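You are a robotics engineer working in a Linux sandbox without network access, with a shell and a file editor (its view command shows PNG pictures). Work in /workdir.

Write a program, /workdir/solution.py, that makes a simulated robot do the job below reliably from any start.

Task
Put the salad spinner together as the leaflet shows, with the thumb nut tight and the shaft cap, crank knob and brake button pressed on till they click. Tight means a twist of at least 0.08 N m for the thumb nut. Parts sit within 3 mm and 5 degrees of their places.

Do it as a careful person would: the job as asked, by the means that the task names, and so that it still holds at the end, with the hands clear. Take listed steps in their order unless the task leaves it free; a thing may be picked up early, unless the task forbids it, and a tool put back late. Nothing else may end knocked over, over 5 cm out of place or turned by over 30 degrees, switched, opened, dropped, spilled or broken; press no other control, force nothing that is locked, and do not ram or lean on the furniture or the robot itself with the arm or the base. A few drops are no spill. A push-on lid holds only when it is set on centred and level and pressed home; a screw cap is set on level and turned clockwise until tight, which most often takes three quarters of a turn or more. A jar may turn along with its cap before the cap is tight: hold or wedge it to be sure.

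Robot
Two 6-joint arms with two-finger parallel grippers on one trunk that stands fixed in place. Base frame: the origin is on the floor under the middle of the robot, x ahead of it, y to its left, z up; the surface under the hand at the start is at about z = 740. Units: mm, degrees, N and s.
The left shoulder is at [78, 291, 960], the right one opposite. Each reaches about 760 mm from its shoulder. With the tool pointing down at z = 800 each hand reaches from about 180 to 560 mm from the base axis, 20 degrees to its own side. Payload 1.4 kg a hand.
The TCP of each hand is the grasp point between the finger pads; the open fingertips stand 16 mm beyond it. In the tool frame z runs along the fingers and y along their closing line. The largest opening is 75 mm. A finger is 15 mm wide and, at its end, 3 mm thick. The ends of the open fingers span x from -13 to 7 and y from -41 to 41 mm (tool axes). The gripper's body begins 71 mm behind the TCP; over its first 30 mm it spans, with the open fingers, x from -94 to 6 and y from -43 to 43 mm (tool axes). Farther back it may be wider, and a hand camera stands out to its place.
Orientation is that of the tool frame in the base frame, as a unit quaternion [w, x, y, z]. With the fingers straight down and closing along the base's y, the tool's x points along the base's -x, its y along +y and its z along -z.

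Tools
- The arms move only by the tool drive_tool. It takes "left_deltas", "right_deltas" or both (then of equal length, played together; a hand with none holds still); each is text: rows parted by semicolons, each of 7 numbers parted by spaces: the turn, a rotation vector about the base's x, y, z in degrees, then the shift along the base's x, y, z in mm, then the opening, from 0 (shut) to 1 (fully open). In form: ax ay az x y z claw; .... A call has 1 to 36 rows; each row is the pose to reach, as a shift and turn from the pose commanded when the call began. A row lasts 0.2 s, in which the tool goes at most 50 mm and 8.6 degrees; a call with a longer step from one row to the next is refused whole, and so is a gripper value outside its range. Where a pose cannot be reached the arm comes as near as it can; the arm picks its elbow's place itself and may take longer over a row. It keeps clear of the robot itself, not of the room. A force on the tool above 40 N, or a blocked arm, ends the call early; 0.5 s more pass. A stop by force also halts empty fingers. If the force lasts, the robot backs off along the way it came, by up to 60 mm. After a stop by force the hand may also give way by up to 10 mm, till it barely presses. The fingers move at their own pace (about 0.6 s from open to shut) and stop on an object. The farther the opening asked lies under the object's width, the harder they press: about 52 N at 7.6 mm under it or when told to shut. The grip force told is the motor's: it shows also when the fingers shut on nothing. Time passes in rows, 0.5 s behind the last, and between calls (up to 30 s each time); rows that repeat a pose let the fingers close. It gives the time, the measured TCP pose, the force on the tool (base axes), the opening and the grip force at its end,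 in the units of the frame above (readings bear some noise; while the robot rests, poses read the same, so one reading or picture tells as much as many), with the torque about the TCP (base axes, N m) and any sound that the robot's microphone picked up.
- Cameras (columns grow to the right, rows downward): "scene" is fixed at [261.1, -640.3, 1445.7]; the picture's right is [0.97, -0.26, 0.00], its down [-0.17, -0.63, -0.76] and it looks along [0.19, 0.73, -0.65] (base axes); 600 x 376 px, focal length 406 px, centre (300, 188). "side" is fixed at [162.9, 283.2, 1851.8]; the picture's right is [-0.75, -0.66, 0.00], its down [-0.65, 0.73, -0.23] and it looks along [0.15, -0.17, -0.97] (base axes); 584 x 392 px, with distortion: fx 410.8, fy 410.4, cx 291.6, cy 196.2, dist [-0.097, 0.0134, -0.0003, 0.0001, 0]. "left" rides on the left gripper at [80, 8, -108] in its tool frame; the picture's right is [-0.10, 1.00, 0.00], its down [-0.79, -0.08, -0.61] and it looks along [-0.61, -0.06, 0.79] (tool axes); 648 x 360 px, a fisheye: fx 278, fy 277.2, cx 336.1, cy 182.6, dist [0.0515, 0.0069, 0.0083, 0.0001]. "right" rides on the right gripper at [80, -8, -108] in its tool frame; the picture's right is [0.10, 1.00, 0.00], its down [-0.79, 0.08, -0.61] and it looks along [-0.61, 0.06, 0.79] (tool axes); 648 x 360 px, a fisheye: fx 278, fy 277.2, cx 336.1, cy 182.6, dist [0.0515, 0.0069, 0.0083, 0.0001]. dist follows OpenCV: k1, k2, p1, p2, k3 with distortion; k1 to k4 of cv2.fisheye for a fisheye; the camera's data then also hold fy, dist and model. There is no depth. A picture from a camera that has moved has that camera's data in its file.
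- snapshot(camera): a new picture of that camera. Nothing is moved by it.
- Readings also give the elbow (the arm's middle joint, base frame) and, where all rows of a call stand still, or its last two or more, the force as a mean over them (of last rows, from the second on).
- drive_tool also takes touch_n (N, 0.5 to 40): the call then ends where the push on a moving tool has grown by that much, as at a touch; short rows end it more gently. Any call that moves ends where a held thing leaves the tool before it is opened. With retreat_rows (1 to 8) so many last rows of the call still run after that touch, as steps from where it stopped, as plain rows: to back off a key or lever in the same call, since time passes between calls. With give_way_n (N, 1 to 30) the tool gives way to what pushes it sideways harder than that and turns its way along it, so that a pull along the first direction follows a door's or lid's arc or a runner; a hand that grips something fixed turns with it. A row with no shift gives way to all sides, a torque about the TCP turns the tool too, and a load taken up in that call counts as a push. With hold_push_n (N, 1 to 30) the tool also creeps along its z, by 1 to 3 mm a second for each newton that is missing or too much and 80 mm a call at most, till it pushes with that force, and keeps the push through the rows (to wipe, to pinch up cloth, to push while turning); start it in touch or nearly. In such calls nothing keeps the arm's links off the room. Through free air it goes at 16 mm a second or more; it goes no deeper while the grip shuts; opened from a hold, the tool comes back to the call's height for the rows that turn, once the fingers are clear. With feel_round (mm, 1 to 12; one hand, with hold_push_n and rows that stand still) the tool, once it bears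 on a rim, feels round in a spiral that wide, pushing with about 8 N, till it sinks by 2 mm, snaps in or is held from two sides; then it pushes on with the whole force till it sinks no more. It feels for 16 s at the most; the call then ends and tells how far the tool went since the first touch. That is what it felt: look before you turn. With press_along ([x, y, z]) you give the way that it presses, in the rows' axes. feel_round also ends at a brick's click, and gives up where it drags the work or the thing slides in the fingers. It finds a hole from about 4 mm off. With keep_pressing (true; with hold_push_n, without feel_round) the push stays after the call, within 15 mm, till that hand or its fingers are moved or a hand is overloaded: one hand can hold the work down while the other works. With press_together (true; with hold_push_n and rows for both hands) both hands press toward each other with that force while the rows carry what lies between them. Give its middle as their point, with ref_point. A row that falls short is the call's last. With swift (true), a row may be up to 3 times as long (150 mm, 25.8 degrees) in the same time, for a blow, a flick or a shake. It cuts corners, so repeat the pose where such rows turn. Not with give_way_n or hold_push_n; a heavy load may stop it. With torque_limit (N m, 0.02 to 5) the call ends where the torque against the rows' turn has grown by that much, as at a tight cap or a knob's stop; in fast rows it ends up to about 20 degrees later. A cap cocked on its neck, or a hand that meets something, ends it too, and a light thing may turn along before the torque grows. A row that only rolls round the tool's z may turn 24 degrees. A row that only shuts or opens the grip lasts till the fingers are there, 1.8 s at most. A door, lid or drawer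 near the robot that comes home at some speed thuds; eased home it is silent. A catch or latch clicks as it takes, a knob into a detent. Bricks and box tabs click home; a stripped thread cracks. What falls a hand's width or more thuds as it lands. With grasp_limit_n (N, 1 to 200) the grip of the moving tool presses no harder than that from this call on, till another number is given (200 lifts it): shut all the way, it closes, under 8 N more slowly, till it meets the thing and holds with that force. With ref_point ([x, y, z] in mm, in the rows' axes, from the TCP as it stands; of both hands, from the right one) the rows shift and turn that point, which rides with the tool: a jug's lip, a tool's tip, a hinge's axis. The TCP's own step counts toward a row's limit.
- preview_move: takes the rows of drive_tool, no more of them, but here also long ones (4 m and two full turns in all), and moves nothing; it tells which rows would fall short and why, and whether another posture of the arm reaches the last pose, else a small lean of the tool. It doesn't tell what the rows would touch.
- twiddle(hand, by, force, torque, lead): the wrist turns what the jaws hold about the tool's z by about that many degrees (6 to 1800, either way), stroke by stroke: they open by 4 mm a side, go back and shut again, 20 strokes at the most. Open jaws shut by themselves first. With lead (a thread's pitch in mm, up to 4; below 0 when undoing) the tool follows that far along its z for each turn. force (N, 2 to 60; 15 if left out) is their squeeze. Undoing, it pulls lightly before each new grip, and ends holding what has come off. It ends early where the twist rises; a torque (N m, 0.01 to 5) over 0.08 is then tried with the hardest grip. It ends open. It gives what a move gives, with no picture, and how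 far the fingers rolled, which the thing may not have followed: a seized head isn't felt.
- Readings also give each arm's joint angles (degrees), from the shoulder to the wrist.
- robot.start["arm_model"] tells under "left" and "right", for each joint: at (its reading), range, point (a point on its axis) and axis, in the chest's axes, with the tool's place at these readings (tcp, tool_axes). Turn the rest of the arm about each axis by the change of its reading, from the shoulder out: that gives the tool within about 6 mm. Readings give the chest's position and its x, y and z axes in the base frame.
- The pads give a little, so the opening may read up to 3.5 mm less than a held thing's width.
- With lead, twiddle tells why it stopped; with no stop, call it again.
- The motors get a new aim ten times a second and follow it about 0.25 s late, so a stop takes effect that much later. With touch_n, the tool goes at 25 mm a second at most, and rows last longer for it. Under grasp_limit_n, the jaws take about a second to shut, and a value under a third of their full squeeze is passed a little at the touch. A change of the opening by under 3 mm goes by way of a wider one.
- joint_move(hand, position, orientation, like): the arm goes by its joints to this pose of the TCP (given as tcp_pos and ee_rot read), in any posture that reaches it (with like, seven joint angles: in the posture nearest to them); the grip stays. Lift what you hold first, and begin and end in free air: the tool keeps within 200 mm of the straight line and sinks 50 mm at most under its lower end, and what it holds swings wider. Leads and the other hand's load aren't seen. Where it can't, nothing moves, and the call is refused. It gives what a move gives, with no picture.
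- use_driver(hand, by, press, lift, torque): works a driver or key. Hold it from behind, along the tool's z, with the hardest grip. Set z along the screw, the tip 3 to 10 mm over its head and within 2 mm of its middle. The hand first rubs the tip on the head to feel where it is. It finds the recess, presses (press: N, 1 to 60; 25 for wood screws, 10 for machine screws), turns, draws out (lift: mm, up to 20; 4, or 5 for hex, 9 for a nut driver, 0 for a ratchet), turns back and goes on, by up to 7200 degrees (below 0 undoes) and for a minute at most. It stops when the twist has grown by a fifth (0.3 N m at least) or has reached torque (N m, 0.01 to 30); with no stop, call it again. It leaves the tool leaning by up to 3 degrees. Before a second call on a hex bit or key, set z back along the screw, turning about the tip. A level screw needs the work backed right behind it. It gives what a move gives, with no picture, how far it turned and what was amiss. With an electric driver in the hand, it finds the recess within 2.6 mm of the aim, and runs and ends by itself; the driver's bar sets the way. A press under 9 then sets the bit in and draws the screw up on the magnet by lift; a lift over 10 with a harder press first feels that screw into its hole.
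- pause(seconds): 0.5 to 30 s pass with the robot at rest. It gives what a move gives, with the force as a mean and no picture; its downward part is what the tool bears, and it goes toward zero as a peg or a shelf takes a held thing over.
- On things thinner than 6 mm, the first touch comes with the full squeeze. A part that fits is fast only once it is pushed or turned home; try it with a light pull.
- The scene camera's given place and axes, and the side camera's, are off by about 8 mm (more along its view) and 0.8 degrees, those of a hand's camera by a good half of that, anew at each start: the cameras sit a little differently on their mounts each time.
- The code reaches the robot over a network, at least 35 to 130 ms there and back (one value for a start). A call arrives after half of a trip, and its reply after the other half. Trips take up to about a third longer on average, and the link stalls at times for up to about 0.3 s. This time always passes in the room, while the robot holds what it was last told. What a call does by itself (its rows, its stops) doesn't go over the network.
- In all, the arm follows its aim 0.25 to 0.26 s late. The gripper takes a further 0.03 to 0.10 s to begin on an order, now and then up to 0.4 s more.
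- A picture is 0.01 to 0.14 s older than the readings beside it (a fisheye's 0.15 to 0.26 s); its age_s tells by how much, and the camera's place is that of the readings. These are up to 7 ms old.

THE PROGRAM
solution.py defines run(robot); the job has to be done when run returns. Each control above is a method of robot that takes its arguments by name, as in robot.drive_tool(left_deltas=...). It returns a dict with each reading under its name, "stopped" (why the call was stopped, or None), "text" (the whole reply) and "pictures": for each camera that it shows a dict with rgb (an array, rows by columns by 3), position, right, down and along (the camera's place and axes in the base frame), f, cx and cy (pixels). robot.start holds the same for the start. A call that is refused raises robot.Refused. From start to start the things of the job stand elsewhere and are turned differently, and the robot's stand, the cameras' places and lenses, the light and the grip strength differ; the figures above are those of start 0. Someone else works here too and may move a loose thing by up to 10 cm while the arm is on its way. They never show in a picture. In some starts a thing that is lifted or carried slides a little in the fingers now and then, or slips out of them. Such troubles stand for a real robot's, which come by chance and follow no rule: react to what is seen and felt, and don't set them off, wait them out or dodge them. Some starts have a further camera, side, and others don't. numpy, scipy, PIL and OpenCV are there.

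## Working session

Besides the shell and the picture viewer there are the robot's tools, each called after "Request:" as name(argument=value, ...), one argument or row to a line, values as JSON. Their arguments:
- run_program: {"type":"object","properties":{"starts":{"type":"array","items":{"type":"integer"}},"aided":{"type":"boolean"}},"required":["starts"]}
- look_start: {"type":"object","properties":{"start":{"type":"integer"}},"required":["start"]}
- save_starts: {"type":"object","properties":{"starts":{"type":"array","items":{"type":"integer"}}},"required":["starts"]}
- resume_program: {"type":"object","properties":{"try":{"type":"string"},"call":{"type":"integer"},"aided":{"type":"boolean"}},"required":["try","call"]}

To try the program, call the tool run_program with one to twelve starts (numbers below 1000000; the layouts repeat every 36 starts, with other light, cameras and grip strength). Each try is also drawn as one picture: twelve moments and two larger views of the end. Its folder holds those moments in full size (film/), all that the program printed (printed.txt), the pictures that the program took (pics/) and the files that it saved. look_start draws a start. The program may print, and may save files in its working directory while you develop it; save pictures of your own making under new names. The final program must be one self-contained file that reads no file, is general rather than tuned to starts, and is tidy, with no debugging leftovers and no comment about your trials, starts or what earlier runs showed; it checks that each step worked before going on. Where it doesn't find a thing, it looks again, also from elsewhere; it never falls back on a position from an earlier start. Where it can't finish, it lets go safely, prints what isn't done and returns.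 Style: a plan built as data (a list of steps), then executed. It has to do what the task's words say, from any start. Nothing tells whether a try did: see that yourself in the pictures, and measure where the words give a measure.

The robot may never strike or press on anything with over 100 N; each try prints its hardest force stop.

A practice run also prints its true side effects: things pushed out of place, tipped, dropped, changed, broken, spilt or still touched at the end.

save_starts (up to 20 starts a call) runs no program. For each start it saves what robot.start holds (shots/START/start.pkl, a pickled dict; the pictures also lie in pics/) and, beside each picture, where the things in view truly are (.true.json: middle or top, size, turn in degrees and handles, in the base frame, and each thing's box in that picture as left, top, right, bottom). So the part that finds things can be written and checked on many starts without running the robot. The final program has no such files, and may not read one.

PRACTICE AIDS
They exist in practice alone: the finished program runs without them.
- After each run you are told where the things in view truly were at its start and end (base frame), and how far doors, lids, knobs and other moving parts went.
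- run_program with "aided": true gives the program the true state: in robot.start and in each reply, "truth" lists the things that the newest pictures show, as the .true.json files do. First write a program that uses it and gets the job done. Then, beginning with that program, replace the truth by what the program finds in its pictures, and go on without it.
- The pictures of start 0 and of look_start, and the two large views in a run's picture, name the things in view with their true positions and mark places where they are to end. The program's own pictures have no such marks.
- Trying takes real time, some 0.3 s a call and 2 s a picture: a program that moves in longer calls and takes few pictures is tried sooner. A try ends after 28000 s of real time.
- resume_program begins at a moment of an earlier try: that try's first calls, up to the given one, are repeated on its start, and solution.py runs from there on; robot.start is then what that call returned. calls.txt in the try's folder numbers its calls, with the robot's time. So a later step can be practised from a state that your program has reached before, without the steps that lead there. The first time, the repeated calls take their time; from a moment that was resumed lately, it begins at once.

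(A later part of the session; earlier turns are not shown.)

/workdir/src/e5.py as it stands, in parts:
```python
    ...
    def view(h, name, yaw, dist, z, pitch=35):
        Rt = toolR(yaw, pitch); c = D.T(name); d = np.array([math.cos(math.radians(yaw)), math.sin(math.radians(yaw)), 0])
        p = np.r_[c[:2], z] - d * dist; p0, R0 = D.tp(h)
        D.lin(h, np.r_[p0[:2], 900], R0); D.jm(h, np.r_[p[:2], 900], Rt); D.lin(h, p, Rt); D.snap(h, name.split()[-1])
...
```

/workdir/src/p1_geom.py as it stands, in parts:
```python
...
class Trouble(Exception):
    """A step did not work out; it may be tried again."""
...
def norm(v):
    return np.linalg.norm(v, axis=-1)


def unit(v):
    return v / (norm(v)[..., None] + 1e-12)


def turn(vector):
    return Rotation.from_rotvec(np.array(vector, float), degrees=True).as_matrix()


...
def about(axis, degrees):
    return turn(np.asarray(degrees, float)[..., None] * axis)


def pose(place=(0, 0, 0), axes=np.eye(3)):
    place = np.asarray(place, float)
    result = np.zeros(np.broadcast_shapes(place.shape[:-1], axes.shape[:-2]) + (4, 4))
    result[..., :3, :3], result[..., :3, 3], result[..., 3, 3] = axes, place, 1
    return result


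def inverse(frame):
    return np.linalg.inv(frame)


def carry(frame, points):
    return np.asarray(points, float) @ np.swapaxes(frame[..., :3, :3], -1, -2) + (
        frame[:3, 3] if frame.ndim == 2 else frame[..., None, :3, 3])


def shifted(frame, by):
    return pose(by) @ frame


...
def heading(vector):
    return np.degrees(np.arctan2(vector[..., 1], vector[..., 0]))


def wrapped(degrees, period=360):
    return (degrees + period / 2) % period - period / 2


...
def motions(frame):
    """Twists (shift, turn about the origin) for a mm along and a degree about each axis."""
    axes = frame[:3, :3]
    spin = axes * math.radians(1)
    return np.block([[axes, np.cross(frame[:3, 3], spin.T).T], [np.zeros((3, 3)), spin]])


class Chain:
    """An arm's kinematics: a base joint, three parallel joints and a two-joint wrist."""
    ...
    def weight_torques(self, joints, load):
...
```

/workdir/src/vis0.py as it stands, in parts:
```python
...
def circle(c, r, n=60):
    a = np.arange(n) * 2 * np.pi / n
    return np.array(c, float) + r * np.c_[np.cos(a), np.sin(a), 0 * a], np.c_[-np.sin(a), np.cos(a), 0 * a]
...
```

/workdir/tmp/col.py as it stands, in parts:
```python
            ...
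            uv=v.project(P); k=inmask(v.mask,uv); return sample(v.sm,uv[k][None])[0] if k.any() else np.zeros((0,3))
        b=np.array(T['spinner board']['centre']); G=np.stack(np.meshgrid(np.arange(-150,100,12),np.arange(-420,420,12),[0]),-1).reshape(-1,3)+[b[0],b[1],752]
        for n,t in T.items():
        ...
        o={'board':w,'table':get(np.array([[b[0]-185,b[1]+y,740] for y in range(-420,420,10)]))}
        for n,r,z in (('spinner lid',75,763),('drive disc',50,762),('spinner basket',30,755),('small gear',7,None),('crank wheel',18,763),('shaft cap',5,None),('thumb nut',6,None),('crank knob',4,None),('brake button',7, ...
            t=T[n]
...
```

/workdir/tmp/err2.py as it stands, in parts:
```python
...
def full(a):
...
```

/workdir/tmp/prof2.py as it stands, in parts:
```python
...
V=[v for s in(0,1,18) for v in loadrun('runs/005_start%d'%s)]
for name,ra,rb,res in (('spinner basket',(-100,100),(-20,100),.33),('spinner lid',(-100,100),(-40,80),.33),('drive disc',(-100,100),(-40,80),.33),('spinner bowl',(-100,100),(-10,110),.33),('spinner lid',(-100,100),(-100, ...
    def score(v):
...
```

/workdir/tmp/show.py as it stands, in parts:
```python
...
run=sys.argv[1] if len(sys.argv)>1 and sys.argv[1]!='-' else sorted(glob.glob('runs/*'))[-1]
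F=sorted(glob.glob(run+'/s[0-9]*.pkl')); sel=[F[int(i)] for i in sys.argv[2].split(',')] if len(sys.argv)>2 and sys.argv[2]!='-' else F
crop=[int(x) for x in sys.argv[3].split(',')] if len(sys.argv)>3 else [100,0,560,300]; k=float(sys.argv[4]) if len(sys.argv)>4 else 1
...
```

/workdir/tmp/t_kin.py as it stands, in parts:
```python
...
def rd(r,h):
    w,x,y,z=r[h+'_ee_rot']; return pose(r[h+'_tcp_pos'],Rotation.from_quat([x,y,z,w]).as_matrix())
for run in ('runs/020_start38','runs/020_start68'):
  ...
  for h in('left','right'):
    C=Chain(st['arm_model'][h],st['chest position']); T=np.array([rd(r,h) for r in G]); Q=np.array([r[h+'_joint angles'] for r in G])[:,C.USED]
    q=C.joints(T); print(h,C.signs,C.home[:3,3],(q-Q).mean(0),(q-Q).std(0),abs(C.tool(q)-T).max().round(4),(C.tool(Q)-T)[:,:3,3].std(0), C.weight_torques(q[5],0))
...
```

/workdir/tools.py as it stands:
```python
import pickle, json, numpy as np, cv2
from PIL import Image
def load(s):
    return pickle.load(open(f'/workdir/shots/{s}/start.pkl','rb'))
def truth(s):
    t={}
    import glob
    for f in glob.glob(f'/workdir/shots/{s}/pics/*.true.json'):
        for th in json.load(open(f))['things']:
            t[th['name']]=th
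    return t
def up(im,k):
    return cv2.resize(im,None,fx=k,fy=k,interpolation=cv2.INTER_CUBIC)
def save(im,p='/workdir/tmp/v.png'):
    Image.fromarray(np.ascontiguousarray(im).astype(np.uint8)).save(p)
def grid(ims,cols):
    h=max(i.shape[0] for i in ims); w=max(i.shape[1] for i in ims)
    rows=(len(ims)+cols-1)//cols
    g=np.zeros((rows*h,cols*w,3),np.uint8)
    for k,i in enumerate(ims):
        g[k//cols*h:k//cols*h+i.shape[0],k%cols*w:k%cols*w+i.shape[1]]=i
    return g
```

```bash
cd /workdir && cat > src/p3_vision.py <<'EOF'
# ---------------------------------------------------------------- pictures

WOOD = np.log([208., 156., 89.])


def ramp(value, low, high):
    return np.clip((value - low) / (high - low), 0, 1)


def likeness(colour, rgb):
    """How much each pixel looks like the named colour, from 0 to 1."""
    logs = np.log(rgb + 8) - WOOD
    warm, deep = logs[..., 0] - logs[..., 1], logs[..., 1] - logs[..., 2]
    bright, greenish = np.log(rgb.max(-1) + 8) - WOOD[0], deep / 2 - warm
    if colour == 'green':
        return ramp(-warm, .14, .3) * ramp(greenish, .15, .3)
    if colour == 'yellow':
        return ramp(deep, .2, .4) * ramp(greenish, .1, .25) * ramp(warm, -.38, -.24)
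    if colour == 'red':
        return ramp(warm - deep, .25, .55) * ramp(warm, 0, .15)
    if colour == 'orange':
        return ramp(warm - .35 * deep, .07, .2) * ramp(deep - warm, -.5, -.3)
    if colour == 'tinted':
        return ramp(greenish, .04, .15)
    neutral = ramp(-abs(greenish), -.25, -.13)
    if colour == 'black':
        return ramp(-bright - .8 * np.minimum(deep, 0), .7, 1.2) * neutral
    return ramp(-deep, .1, .3) * ramp(bright, -1., -.6) * neutral


def pixels(image, spots):
    flat = np.asarray(spots, np.float32).reshape(-1, 2)
    padded = np.resize(flat, (len(flat) // 512 + 1, 512, 2))
    values = cv2.remap(image, padded, None, cv2.INTER_LINEAR, borderMode=cv2.BORDER_REPLICATE)
    return values.reshape((-1,) + image.shape[2:])[:len(flat)].reshape(spots.shape[:-1] + image.shape[2:])


class Picture:
    """A hand camera's picture, with the stances of both arms when it was taken."""

    def __init__(self, data, side, stances):
        self.side, self.stances = side, stances
        self.rgb = cv2.GaussianBlur(data['rgb'].astype(np.float32), (0, 0), .6)
        self.focal, self.centre = np.array([data['f'], data['fy']]), np.array([data['cx'], data['cy']])
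        self.angles = np.linspace(0, 1.7, 1000)
        self.radii = self.angles * np.polyval(np.r_[data['dist'][::-1], 1], self.angles ** 2)
        axes = Rotation.from_matrix(np.array([data['right'], data['down'], data['along']]).T).as_matrix()
        self.mount = inverse(stances[side].read) @ pose(data['position'], axes)

    def project(self, points):
        off_axis = norm(points[..., :2]) + 1e-9
        radius = np.interp(np.arctan2(off_axis, points[..., 2]), self.angles, self.radii)
        return points[..., :2] * (radius / off_axis)[..., None] * self.focal + self.centre

    def rays(self, spots):
        flat = (spots - self.centre) / self.focal
        angle = np.interp(norm(flat), self.radii, self.angles)[..., None]
        return np.concatenate([unit(flat) * np.sin(angle), np.cos(angle)], -1)

    def contains(self, spots):
        size = np.array(self.rgb.shape[1::-1])
        return ((spots > 3) & (spots < size - 4)).all(-1) & (norm(spots - self.centre) < 1.17 * self.focal[0])

    def edges(self, spots, normals, colours, reach):
        """Along each normal, the offset of the edge that suits the colour best, and how well."""
        steps = np.arange(-reach - 3, reach + 3.01, .5)
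        rgb = pixels(self.rgb, spots[:, None] + steps[:, None] * normals[:, None])
        logs = np.log(rgb + 12)
        tone = 2 * logs - 1.35 * logs.mean(-1, keepdims=True)
        slope = norm(np.gradient(tone, axis=1))
        suits = np.full((len(spots), len(steps) - 8), .5)
        for colour in set(colours) - {'any', 'pale', 'metal'}:
            these = colours == colour
            if colour == 'light':
                level = logs[these].sum(-1)
                suits[these] = .6 * (level[:, 2:-6] > level[:, 6:-2])
            else:
                like = likeness(colour, rgb[these])
                suits[these] = .1 + .25 * like[:, :-8] + .65 * np.maximum(like[:, :-8] - like[:, 8:], 0)
        peak = (slope[:, 4:-4] >= slope[:, 3:-5]) & (slope[:, 4:-4] > slope[:, 5:-3])
        worth = peak * ramp(slope[:, 4:-4], .008, .06) * suits
        best = (worth * np.exp(-(steps[4:-4] / reach) ** 2)).argmax(1)
        rows = np.arange(len(spots))
        window = best[:, None] + np.arange(1, 8)
        steep = norm(np.gradient(rgb, axis=1))[rows[:, None], window]
        steep = np.maximum(steep - .5 * steep.max(1, keepdims=True), 0) + 1e-9
        return (steep * steps[window]).sum(1) / steep.sum(1), worth[rows, best]


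# ---------------------------------------------------------------- what is believed

class Belief:
    """One Gaussian over all errors, in named blocks."""

    def __init__(self):
        self.mean, self.cov, self.at = np.zeros(0), np.zeros((0, 0)), {}

    def __getitem__(self, key):
        return self.mean[self.at[key]]

    def copy(self):
        twin = Belief()
        twin.mean, twin.cov, twin.at = self.mean.copy(), self.cov.copy(), dict(self.at)
        return twin

    def reset(self, key, spread, mean=0.):
        if key not in self.at:
            self.at[key] = np.arange(len(spread)) + len(self.mean)
            self.mean, self.cov = np.pad(self.mean, (0, len(spread))), np.pad(self.cov, (0, len(spread)))
        at = self.at[key]
        self.mean[at], self.cov[at], self.cov[:, at] = mean, 0, 0
        self.loosen(key, spread)

    def loosen(self, key, spread):
        self.cov[self.at[key], self.at[key]] += np.square(spread)

    def follow(self, key, earlier, kept, spread):
        """A new block that keeps a share of an earlier one."""
        self.reset(key, np.sqrt(1 - kept ** 2) * spread)
        new, old = self.at[key], self.at[earlier]
        self.mean[new] = kept * self.mean[old]
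        step = np.eye(len(self.mean))
        step[new, old] = kept
        self.cov = step @ self.cov @ step.T

    def drop(self, key):
        kept = np.setdiff1d(np.arange(len(self.mean)), self.at.pop(key))
        self.mean, self.cov = self.mean[kept], self.cov[np.ix_(kept, kept)]
        self.at = {k: np.searchsorted(kept, at) for k, at in self.at.items()}

    def spread(self, key):
        return np.sqrt(np.abs(self.cov[self.at[key], self.at[key]]))


@dataclass
class Stance:
    """An arm's readings at one moment; stray names the error that belongs to just this posture."""
    side: str
    chain: Chain
    read: np.ndarray
    width: float
    load: float = 0.
    stray: tuple = None

    def __post_init__(self):
        self.joints = self.chain.joints(self.read)
        self.torques = self.chain.weight_torques(self.joints, self.load)

    def frame(self, belief):
        """The tool's true pose, and its twist for each entry of the belief."""
        side, slopes = self.side, np.zeros((6, len(belief.mean)))
        joints = self.joints + belief[side, 'zero'] + belief[side, 'sag'] * self.torques + belief[self.stray]
        twists = self.chain.twists(joints)[0]
        twists[:3] += np.cross(belief[side, 'base'], twists[3:].T).T
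        slopes[:, belief.at[side, 'zero']] = slopes[:, belief.at[self.stray]] = twists
        slopes[:, belief.at[side, 'sag']] = twists * self.torques
        slopes[:3, belief.at[side, 'base']] = np.eye(3)
        return shifted(self.chain.tool(joints), belief[side, 'base']), slopes


@dataclass
class Body:
    """Where a part is: rest is its pose on its carrier, which is None, a part or an arm."""
    carrier: str
    rest: np.ndarray


def nudge(error):
    return pose(error[:3], turn(error[3:]))


class Sight:
    """All known things as one picture's camera should see them, given a belief."""

    def __init__(self, picture, bodies, belief):
        self.picture, self.bodies, self.belief = picture, bodies, belief
        self.frames = {side: stance.frame(belief) for side, stance in picture.stances.items()}
        self.frames[None] = np.eye(4), np.zeros((6, len(belief.mean)))
        tool, slopes = self.frames[picture.side]
        self.camera = tool @ picture.mount @ nudge(belief[picture.side, 'mount'])
        self.camera_slopes = slopes.copy()
        self.camera_slopes[:, belief.at[picture.side, 'mount']] = motions(self.camera)
        self.eye, self.to_camera = self.camera[:3, 3], inverse(self.camera)
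        self.shapes = {name: SHAPES[name] for name in bodies}
        for side, stance in picture.stances.items():
            tool, slopes = self.frames[side]
            self.shapes[side] = PALM
            for way, shape in FINGERS.items():
                self.shapes[side, way] = shape
                self.frames[side, way] = tool @ pose(Y * way * stance.width / 2), slopes

    def frame(self, name):
        if name not in self.frames:
            body = self.bodies[name]
            carrier, slopes = self.frame(body.carrier)
            frame, slopes = carrier @ body.rest @ nudge(self.belief[name]), slopes.copy()
            slopes[:, self.belief.at[name]] = motions(frame)
            self.frames[name] = frame, slopes
        return self.frames[name]

    def project(self, points):
        return self.picture.project(carry(self.to_camera, points))

    def cast(self, spots, but=()):
        """Depth and colour of the nearest known thing behind each pixel."""
        rays = self.picture.rays(spots) @ self.camera[:3, :3].T
        depths, colours = np.full(len(rays), np.inf), np.full(len(rays), 'none', 'U8')
        for name, shape in self.shapes.items():
            frame = self.frame(name)[0]
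            towards = carry(frame, shape.middle) - self.eye
            near = np.flatnonzero(norm(np.cross(rays, towards)) < shape.extent)
            if len(near) and name not in but:
                depth, colour = shape.hit((self.eye - frame[:3, 3]) @ frame[:3, :3], rays[near] @ frame[:3, :3])
                nearer = depth < depths[near]
                depths[near[nearer]] = depth[nearer]
                colours[near[nearer]] = 'wood' if name == 'board' else colour[nearer]
        return depths, colours

    def outline(self, name):
        """The visible outline of a thing: points in its own frame, pixels, normals and colours."""
        shape, frame = self.shapes[name], self.frame(name)[0]
        points, tangents, one, other = shape.edges.transpose(1, 0, 2)
        towards = (self.eye - frame[:3, 3]) @ frame[:3, :3] - points
        front, back = (one * towards).sum(1) > 0, (other * towards).sum(1) > 0
        keep = np.flatnonzero(np.where(shape.is_mark, front, front != back))
        outward = np.where(shape.is_mark[:, None], other, one + other)
        spots, along, out = (self.project(carry(frame, points[keep] + .05 * step[keep]))
                             for step in (0 * points, tangents, outward))
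        normals = unit((along - spots)[:, ::-1] * [1, -1])
        normals *= np.sign(((out - spots) * normals).sum(1))[:, None]
        clear = norm(towards[keep]) * .975 - 1
        beside, colour = self.cast(spots + 1.5 * normals)
        within = self.cast(spots - 1.5 * normals, but=[name])[0]
        distinct = shape.is_mark[keep] | ((colour != shape.colours[keep]) & (colour != ''))
        seen = self.picture.contains(spots) & (np.minimum(beside, within) > clear) & distinct
        return points[keep][seen], spots[seen], normals[seen], shape.colours[keep][seen]

    def misfit(self, name, points, targets, normals):
        """Each outline point's distance from its edge in pixels, and its slope by the thing's twist."""
        points = carry(self.frame(name)[0], points)
        spots = self.project(points)
        slope = np.stack([((self.project(points + .05 * axis) - spots) * normals).sum(1) / .05
                          for axis in (X, Y, Z)], 1)
        return ((spots - targets) * normals).sum(1), np.c_[slope, np.cross(points, slope)]


@dataclass
class Fit:
    belief: Belief
    expected: dict = field(default_factory=dict)
    matched: dict = field(default_factory=dict)

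    def share(self, name):
        """The share of a thing's outline that the pictures confirm."""
        return self.matched.get(name, 0) / (self.expected.get(name, 0) + 3)


FAINT = {'any': .5, 'pale': .6, 'metal': .3, 'light': .7}


def fit_outlines(pictures, bodies, prior, names, reaches):
    """Moves the belief until the outlines of the named things lie on the pictures' edges."""
    belief = prior.copy()
    for reach in reaches:
        fit, matches, sights = Fit(belief), [], [Sight(p, bodies, belief) for p in pictures]
        for (index, sight), name in product(enumerate(sights), names):
            if isinstance(name, tuple) and name[0] != sight.picture.side:
                continue
            points, spots, normals, colours = sight.outline(name)
            if len(points) >= 4:
                offsets, worth = sight.picture.edges(spots, normals, colours, reach)
                trust = np.array([FAINT.get(colour, 1.) for colour in colours])
                good = ramp(worth, .08, .3)
                matches.append((index, name, points, spots + offsets[:, None] * normals, normals, good * trust))
                fit.expected[name] = fit.expected.get(name, 0) + trust.sum()
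                fit.matched[name] = fit.matched.get(name, 0) + (trust * good) @ np.exp(-(offsets / 1.1) ** 2)
        size = len(belief.mean)
        for again in range(2):
            sights = [Sight(p, bodies, belief) for p in pictures] if again else sights
            curvature, pull = np.zeros((size, size)), np.zeros(size)
            for index, name, points, targets, normals, trust in matches:
                sight = sights[index]
                misses, slopes = sight.misfit(name, points, targets, normals)
                weights = trust / (1 + (misses / (.45 * reach)) ** 2) ** 2
                weights /= (.16 * reach) ** 2 * max(1, len(points) / 40)
                rows = np.c_[slopes, misses, np.ones(len(points))]
                sums = rows.T @ (rows * weights[:, None])
                sums -= np.outer(sums[7], sums[7]) / (sums[7, 7] + 1 / .2 ** 2)
                link = sight.frame(name)[1] - sight.camera_slopes
                curvature += link.T @ sums[:6, :6] @ link
                pull += link.T @ sums[:6, 6]
            belief.cov = np.linalg.solve(np.eye(size) + prior.cov @ curvature, prior.cov)
            belief.mean = prior.mean + belief.cov @ (curvature @ (belief.mean - prior.mean) - pull)
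    belief.cov = (belief.cov + belief.cov.T) / 2
    return fit


EOF
cat > src/p4_world.py <<'EOF'
# ---------------------------------------------------------------- finding things

SIDES = ('left', 'right')
STRAY = np.array([.14, .09, .09, .1, .1, .1])
COLOUR = {'bowl': 'tinted', 'basket': 'green', 'disc': 'yellow', 'lid': 'white', 'wheel': 'red', 'gear': 'red',
          'cap': 'green', 'nut': 'black', 'knob': 'white', 'button': 'orange'}
LARGE = ('lid', 'disc', 'basket', 'bowl')
SMALL = ('wheel', 'gear', 'cap', 'nut', 'knob', 'button')
CELL = 3.
# For the search from above: the height of the part's mark, and (inner radius, outer radius, weight) of rings.
PATTERN = {
    'lid': (11, [(0, 88, 1), (102, 118, -1)]), 'disc': (10, [(0, 72, 1), (88, 104, -1)]),
    'basket': (45, [(0, 65, 1), (105, 125, -1)]), 'bowl': (1, [(57, 74, 1), (25, 48, -.6), (88, 100, -.4)]),
    'wheel': (10, [(0, 27, 1), (43, 52, -1)]), 'gear': (8, [(0, 11, 1), (22, 30, -1)]),
    'cap': (9, [(0, 8, 1), (19, 26, -1)]), 'nut': (9, [(0, 10, 1), (20, 27, -1)]),
    'knob': (31, [(0, 7, 1), (15, 22, -1)]), 'button': (8, [(0, 10, 1), (21, 28, -1)])}


def window(inner, outer):
    half = int(outer / CELL) + 1
    distance = CELL * np.hypot(*np.ogrid[-half:half + 1, -half:half + 1])
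    inside = ((distance >= inner) & (distance <= outer)).astype(np.float32)
    return inside / inside.sum()


class World:
    """Where the parts are and how the arms' readings err."""

    def __init__(self):
        self.belief, self.bodies, self.stances = Belief(), {}, {}
        self.count = 0
        for side in SIDES:
            self.belief.reset((side, 'mount'), [3, 3, 5.5, .35, .35, .35])
            self.belief.reset((side, 'zero'), np.full(6, 1.8))
            self.belief.reset((side, 'base'), np.full(3, 6.))
            self.belief.reset((side, 'sag'), [0, .03, .04, .3, .35, .3], [0, .055, .02, .5, .7, .5])

    def note(self, stances):
        """Takes note of the arms' postures for a picture."""
        for side, stance in stances.items():
            earlier = self.stances.get(side)
            way = 1e3 if earlier is None else norm(stance.joints - earlier.joints)
            if way < .15:
                stance.stray = earlier.stray
            else:
                self.count += 1
                stance.stray = 'stray', self.count
                if earlier is None:
                    self.belief.reset(stance.stray, STRAY)
                else:
                    self.belief.follow(stance.stray, earlier.stray, .93 * math.exp(-way / 25), STRAY)
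            self.stances[side] = stance
        return dict(self.stances)

    def accept(self, fit):
        """Takes a fit over; the pictures behind it are then used up."""
        self.belief = fit.belief
        for name, body in self.bodies.items():
            body.rest = body.rest @ nudge(self.belief[name])
            self.belief.mean[self.belief.at[name]] = 0
        current = [stance.stray for stance in self.stances.values()]
        for key in [k for k in self.belief.at if k[0] == 'stray' and k not in current]:
            self.belief.drop(key)

    def put(self, name, rest, spread, carrier=None):
        self.bodies[name] = Body(carrier, rest)
        self.belief.reset(name, spread)

    def sight(self, picture, belief=None):
        return Sight(picture, self.bodies, belief or self.belief)

    def fit(self, pictures, names, reaches=(4, 2.5, 1.5, 1.5)):
        return fit_outlines(pictures, self.bodies, self.belief, names, reaches)

    def overhead(self, pictures, colour, xs, ys, heights, but):
        """For each picture, a colour's map on a level surface, and where nothing known hides it."""
        cells = grid(xs, ys)
        points = np.c_[cells, heights(cells)]
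        for picture in pictures:
            sight = self.sight(picture)
            coarse = grid(range(0, picture.rgb.shape[0], 4), range(0, picture.rgb.shape[1], 4))[:, ::-1]
            depths = sight.cast(coarse, but)[0].reshape(-(-picture.rgb.shape[0] // 4), -1)
            depths = cv2.erode(np.minimum(depths, 5e3).astype(np.float32), np.ones((3, 3)))
            spots, away = sight.project(points), norm(points - sight.eye)
            seen = picture.contains(spots) & (pixels(depths, spots / 4) > away - 3)
            sharpness = np.clip((sight.eye[2] - points[:, 2]) / away * (400 / away) ** 2, 0, 2)
            like = pixels(likeness(colour, picture.rgb).astype(np.float32), spots)
            yield [a.reshape(len(xs), -1).astype(np.float32) for a in (like * seen, seen, sharpness)]

    def ground(self, places):
        """The height of the board or the table at these places."""
        if 'board' not in self.bodies:
            return np.full(places.shape[:-1], BOARD_TOP)
        x, y = np.moveaxis(places[..., :2] - self.bodies['board'].rest[:2, 3], -1, 0)
        return np.where((x > BOARD_FRONT) & (abs(y) < BOARD_SIDE), BOARD_TOP, TABLE_TOP)

    def search(self, name, pictures, around=None, within=150., lift=None):
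        """The likeliest places of a part as (score, foot), best first."""
        lift = PATTERN[name][0] if lift is None else lift
        low, high = np.array([150., -640]), np.array([780., 680])
        if 'board' in self.bodies:
            board = self.bodies['board'].rest[:2, 3]
            low, high = board + [TABLE_FRONT - 5, -600], board + [190, 600]
        if around is not None:
            low, high = np.maximum(low, around[:2] - within), np.minimum(high, around[:2] + within)
        border = PATTERN[name][1][-1][1]
        xs, ys = (np.arange(a - border, b + border, CELL) for a, b in zip(low, high))
        total, weights = 0, .3
        for like, seen, sharpness in self.overhead(pictures, COLOUR[name], xs, ys,
                                                   lambda cells: self.ground(cells) + lift, [name, 'board']):
            score, covered = 0, 1
            for inner, outer, weight in PATTERN[name][1]:
                area = cv2.filter2D(seen, -1, window(inner, outer))
                score = score + weight * cv2.filter2D(like, -1, window(inner, outer)) / np.maximum(area, .02)
                covered = covered * ramp(area, *((.3, .9) if weight > 0 else (0, .3)))
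            total, weights = total + score * covered * sharpness, weights + covered * sharpness
        score, cells = (total / weights).ravel(), grid(xs, ys)
        score[((cells < low) | (cells > high)).any(1)] = 0
        found = []
        for _ in range(3):
            best = cells[score.argmax()]
            found.append((score.max(), np.r_[best, self.ground(best)]))
            score[norm(cells - best) < border] = 0
        return found

    def amount(self, pictures, colour, points, but, belief=None):
        """The mean likeness at points (any shape, the last but one axis is averaged) where they are in view."""
        total, count = 0, 1e-6
        for picture in pictures:
            sight = self.sight(picture, belief)
            flat = points.reshape(-1, 3)
            spots = sight.project(flat)
            seen = picture.contains(spots) & (sight.cast(spots, but)[0] > norm(flat - sight.eye) - 3)
            like = likeness(colour, pixels(picture.rgb, spots))
            total = total + (like * seen).reshape(points.shape[:-1]).sum(-1)
            count = count + seen.reshape(points.shape[:-1]).sum(-1)
        return total / count

    def find_handle(self, pictures, frame):
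        """The lid's pose with the turn that its green handle shows."""
        yaws = np.arange(0, 360, 3)
        patch = grid((-6, 0, 6), range(-30, 31, 10), (26, 33)) + [*HANDLE, 0]
        options = frame @ pose(axes=about(Z, yaws))
        green = self.amount(pictures, 'green', carry(options, patch), ['lid'])
        return options[(green + np.roll(green, 3) + np.roll(green, -3)).argmax()]

    def find_mount(self, picture):
        """A first guess of how the camera sits, from the outlines of the fingers."""
        sight, key = self.sight(picture), (picture.side, 'mount')
        steps = grid(np.arange(-9, 9.1, .75), np.arange(-9, 9.1, .75), np.arange(-15, 15.1, 1.5))
        dark, score = np.log(picture.rgb.max(-1) + 8), 0
        for way in FINGERS:
            points, _, normals, _ = sight.outline((picture.side, way))
            points = carry(sight.to_camera @ sight.frame((picture.side, way))[0], points)
            spots = picture.project(points - steps[:, None])
            step = pixels(dark, spots + 1.5 * normals) - pixels(dark, spots - 1.5 * normals)
            score = score + np.clip(step, -.5, .5).sum(1)
        return key, steps, score

    def find_board(self, pictures):
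        """The board's place from its front and side edges, near the bowl that stands on it."""
        guess = self.bodies['bowl'].rest[:3, 3] * [1, 1, 0] + [-45, 0, BOARD_TOP]
        self.put('board', pose(guess), [3, 3, 0, 0, 0, .2])
        points, _, _, outward = SHAPES['board'].edges[SHAPES['board'].colours == 'light'].transpose(1, 0, 2)
        steps = np.arange(-120, 120, 1.5)
        for axis in (X, Y):
            edge, score = abs(outward @ axis) > .5, 0
            for picture in pictures:
                sight = self.sight(picture)
                trial = points[edge] + guess + steps[:, None, None] * axis
                spots = [sight.project(trial + way * outward[edge]) for way in (-2, 2)]
                inside, outside = (np.log(pixels(picture.rgb, s)[..., 2] + 8) for s in spots)
                score = score + (np.clip(inside - outside, -.3, .3) * picture.contains(spots[0])).sum(1)
            guess = guess + axis * steps[(score * np.exp(-(steps / 150) ** 2)).argmax()]
        self.put('board', pose(guess), [3, 3, 0, 0, 0, .2])

    def calibrate(self, pictures):
        """Finds the large parts in pictures from many postures, and with them the arms' errors."""
        fingers = list(product(SIDES, FINGERS))
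        for side in SIDES:
            guesses = [self.find_mount(p) for p in pictures if p.side == side]
            key, steps, _ = guesses[0]
            self.belief.mean[self.belief.at[key][:3]] = steps[sum(score for _, _, score in guesses).argmax()]
        for name in LARGE:
            score, foot = self.search(name, pictures)[0]
            if score < .15:
                raise Trouble(f'the {name} is not to be seen')
            lean = 5 if name in ('lid', 'disc') else 0
            self.put(name, pose(foot), [15, 15, lean + .2, lean + .1, lean + .1, 8 * (name == 'lid')])
        self.bodies['lid'].rest = self.find_handle(pictures, self.bodies['lid'].rest)
        prior = self.belief
        self.belief = self.fit(pictures, fingers, (2.5, 1.5)).belief
        self.belief = self.fit(pictures, LARGE, (24, 20, 16, 12, 8, 6, 4, 3)).belief
        lid = self.sight(pictures[0]).frame('lid')[0]
        self.bodies['lid'].rest = self.find_handle(pictures, lid) @ inverse(nudge(self.belief['lid']))
        self.find_board(pictures)
        prior.reset('board', self.belief.spread('board'))
        fit = fit_outlines(pictures, self.bodies, prior, fingers + ['board', *LARGE], (4, 3, 2, 1.5, 1.5),
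                           self.belief.mean)
        if min(fit.share(name) for name in LARGE) < .25:
            raise Trouble('the pictures do not agree')
        self.accept(fit)
        return fit


EOF
sed -i 's/def fit_outlines(pictures, bodies, prior, names, reaches):/def fit_outlines(pictures, bodies, prior, names, reaches, start=None):/; s/^    belief = prior.copy()$/    belief = prior.copy()\n    belief.mean = belief.mean if start is None else start.copy()/' src/p3_vision.py
cat > tmp/off.py <<'EOF'
import glob,pickle,sys,time
for f in sorted(glob.glob('/workdir/src/p[1-4]*.py')): exec(compile(open(f).read(),f,'exec'))
from tools import up,save; import tools
np.set_printoptions(precision=2,suppress=True,linewidth=200)
FULL={'bowl':'spinner bowl','basket':'spinner basket','disc':'drive disc','lid':'spinner lid','wheel':'crank wheel','gear':'small gear','cap':'shaft cap','nut':'thumb nut','knob':'crank knob','button':'brake button','board':'spinner board'}
def rd(r,h):
    w,x,y,z=r[h+'_ee_rot']; return pose(r[h+'_tcp_pos'],Rotation.from_quat([x,y,z,w]).as_matrix())
class Run:
    def __init__(s,run):
        s.st=pickle.load(open(run+'/start.pkl','rb')); s.C={h:Chain(s.st['arm_model'][h],s.st['chest position']) for h in SIDES}
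        s.D=[pickle.load(open(f,'rb')) for f in sorted(glob.glob(run+'/s[0-9]*.pkl'))]; s.W=World()
    def pic(s,d):
        p=Picture(d['pic'],d['cam'],s.W.note({h:Stance(h,s.C[h],rd(d['last'],h),d['last'][h+'_width']) for h in SIDES})); p.truth=d['truth']; return p
def overlay(W,p,belief=None,names=None,k=1,crop=None):
    S=W.sight(p,belief); im=(255*(up(p.rgb,k).clip(0,255)/255)**.8).astype(np.uint8)
    for n in names or list(W.bodies)+[(p.side,1),(p.side,-1)]:
        P,uv,nm,c=S.outline(n)
        if not len(P): continue
        off,w=p.edges(uv,nm,c,1.5)
        for (u,v),o,ww in zip(uv,off,w): cv2.circle(im,(int(((u+.5)*k-.5)*16),int(((v+.5)*k-.5)*16)),14,(0,255,255) if ww>.15 and abs(o)<.8 else (255,0,255),-1,cv2.LINE_AA,4)
    return im if crop is None else im[crop[1]*k:crop[3]*k,crop[0]*k:crop[2]*k]
def centre(T,n): return carry(T,Z*SHAPES[n].height/2)
EOF
cat > tmp/t_cal.py <<'EOF'
exec(open('tmp/off.py').read())
for run in sorted(glob.glob('runs/020_*')):
    R=Run(run); W=R.W; P=[R.pic(d) for d in R.D if d['tag']=='survey']; t=time.time(); T=P[5].truth
    try: f=W.calibrate(P)
    except Trouble as e: print(run,e); continue
    print(run[-2:],'%.1fs'%(time.time()-t),*['%s %s %.2f'%(n,(centre(W.bodies[n].rest,n)-T[FULL[n]]['centre']).round(1),f.share(n)) for n in LARGE],'board',W.bodies['board'].rest[:2,3]-T[FULL['board']]['centre'][:2],round(f.share('board'),2),round(f.share(('left',1)),2),'yaw %.1f'%wrapped(heading(W.bodies['lid'].rest[:3,0])-T[FULL['lid']]['yaw']))
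EOF
python tmp/t_cal.py
```

```text
38 5.8s lid [-2.4 -0.7  0.7] 0.74 disc [-2.   1.1  2.1] 0.86 basket [-1.5  0.6 -0. ] 0.60 bowl [-1.9  0.2  0.7] 0.77 board [-2.23  0.27] 0.85 0.84 yaw 0.4
39 5.8s lid [ 2.  -3.5  0.4] 0.73 disc [ 2.1 -0.7  0.1] 0.81 basket [ 2.4 -1.7  0.2] 0.62 bowl [ 2.7 -2.   0.5] 0.77 board [ 1.95 -2.44] 0.83 0.69 yaw 0.4
40 5.9s lid [-3.3 -2.7 -0.8] 0.68 disc [-1.7 -3.2  0.4] 0.76 basket [-1.2 -3.4  0. ] 0.47 bowl [-1.1 -4.1  0.4] 0.76 board [-1.83 -3.36] 0.82 0.76 yaw -1.6
46 6.0s lid [-5.1 -7.2  1.1] 0.74 disc [-3.8 -3.8  1.8] 0.87 basket [-4.2 -4.7 -0. ] 0.60 bowl [-4.5 -5.2  0.6] 0.76 board [-4.82 -5.47] 0.87 0.84 yaw 0.1
47 5.9s lid [ 1.2 -4.5  1.2] 0.75 disc [ 1.3 -1.6  1.6] 0.82 basket [ 1.5 -2.5 -0.2] 0.61 bowl [ 1.3 -2.8  0.6] 0.75 board [ 0.66 -3.73] 0.87 0.83 yaw -0.0
56 6.0s lid [-6.3  0.6  0.8] 0.72 disc [-5.2  2.7  1.5] 0.82 basket [-5.1  2.8  0.2] 0.57 bowl [-5.6  2.6  0.6] 0.68 board [-5.7   2.36] 0.87 0.77 yaw -0.0
64 5.9s lid [-1.3  4.6  0.2] 0.79 disc [-4.3  7.1  2.5] 0.85 basket [-3.3  6.2  0.1] 0.62 bowl [-2.7  6.2  0.1] 0.74 board [-3.32  5.84] 0.87 0.73 yaw 0.1
runs/020_start68 the bowl is not to be seen
```

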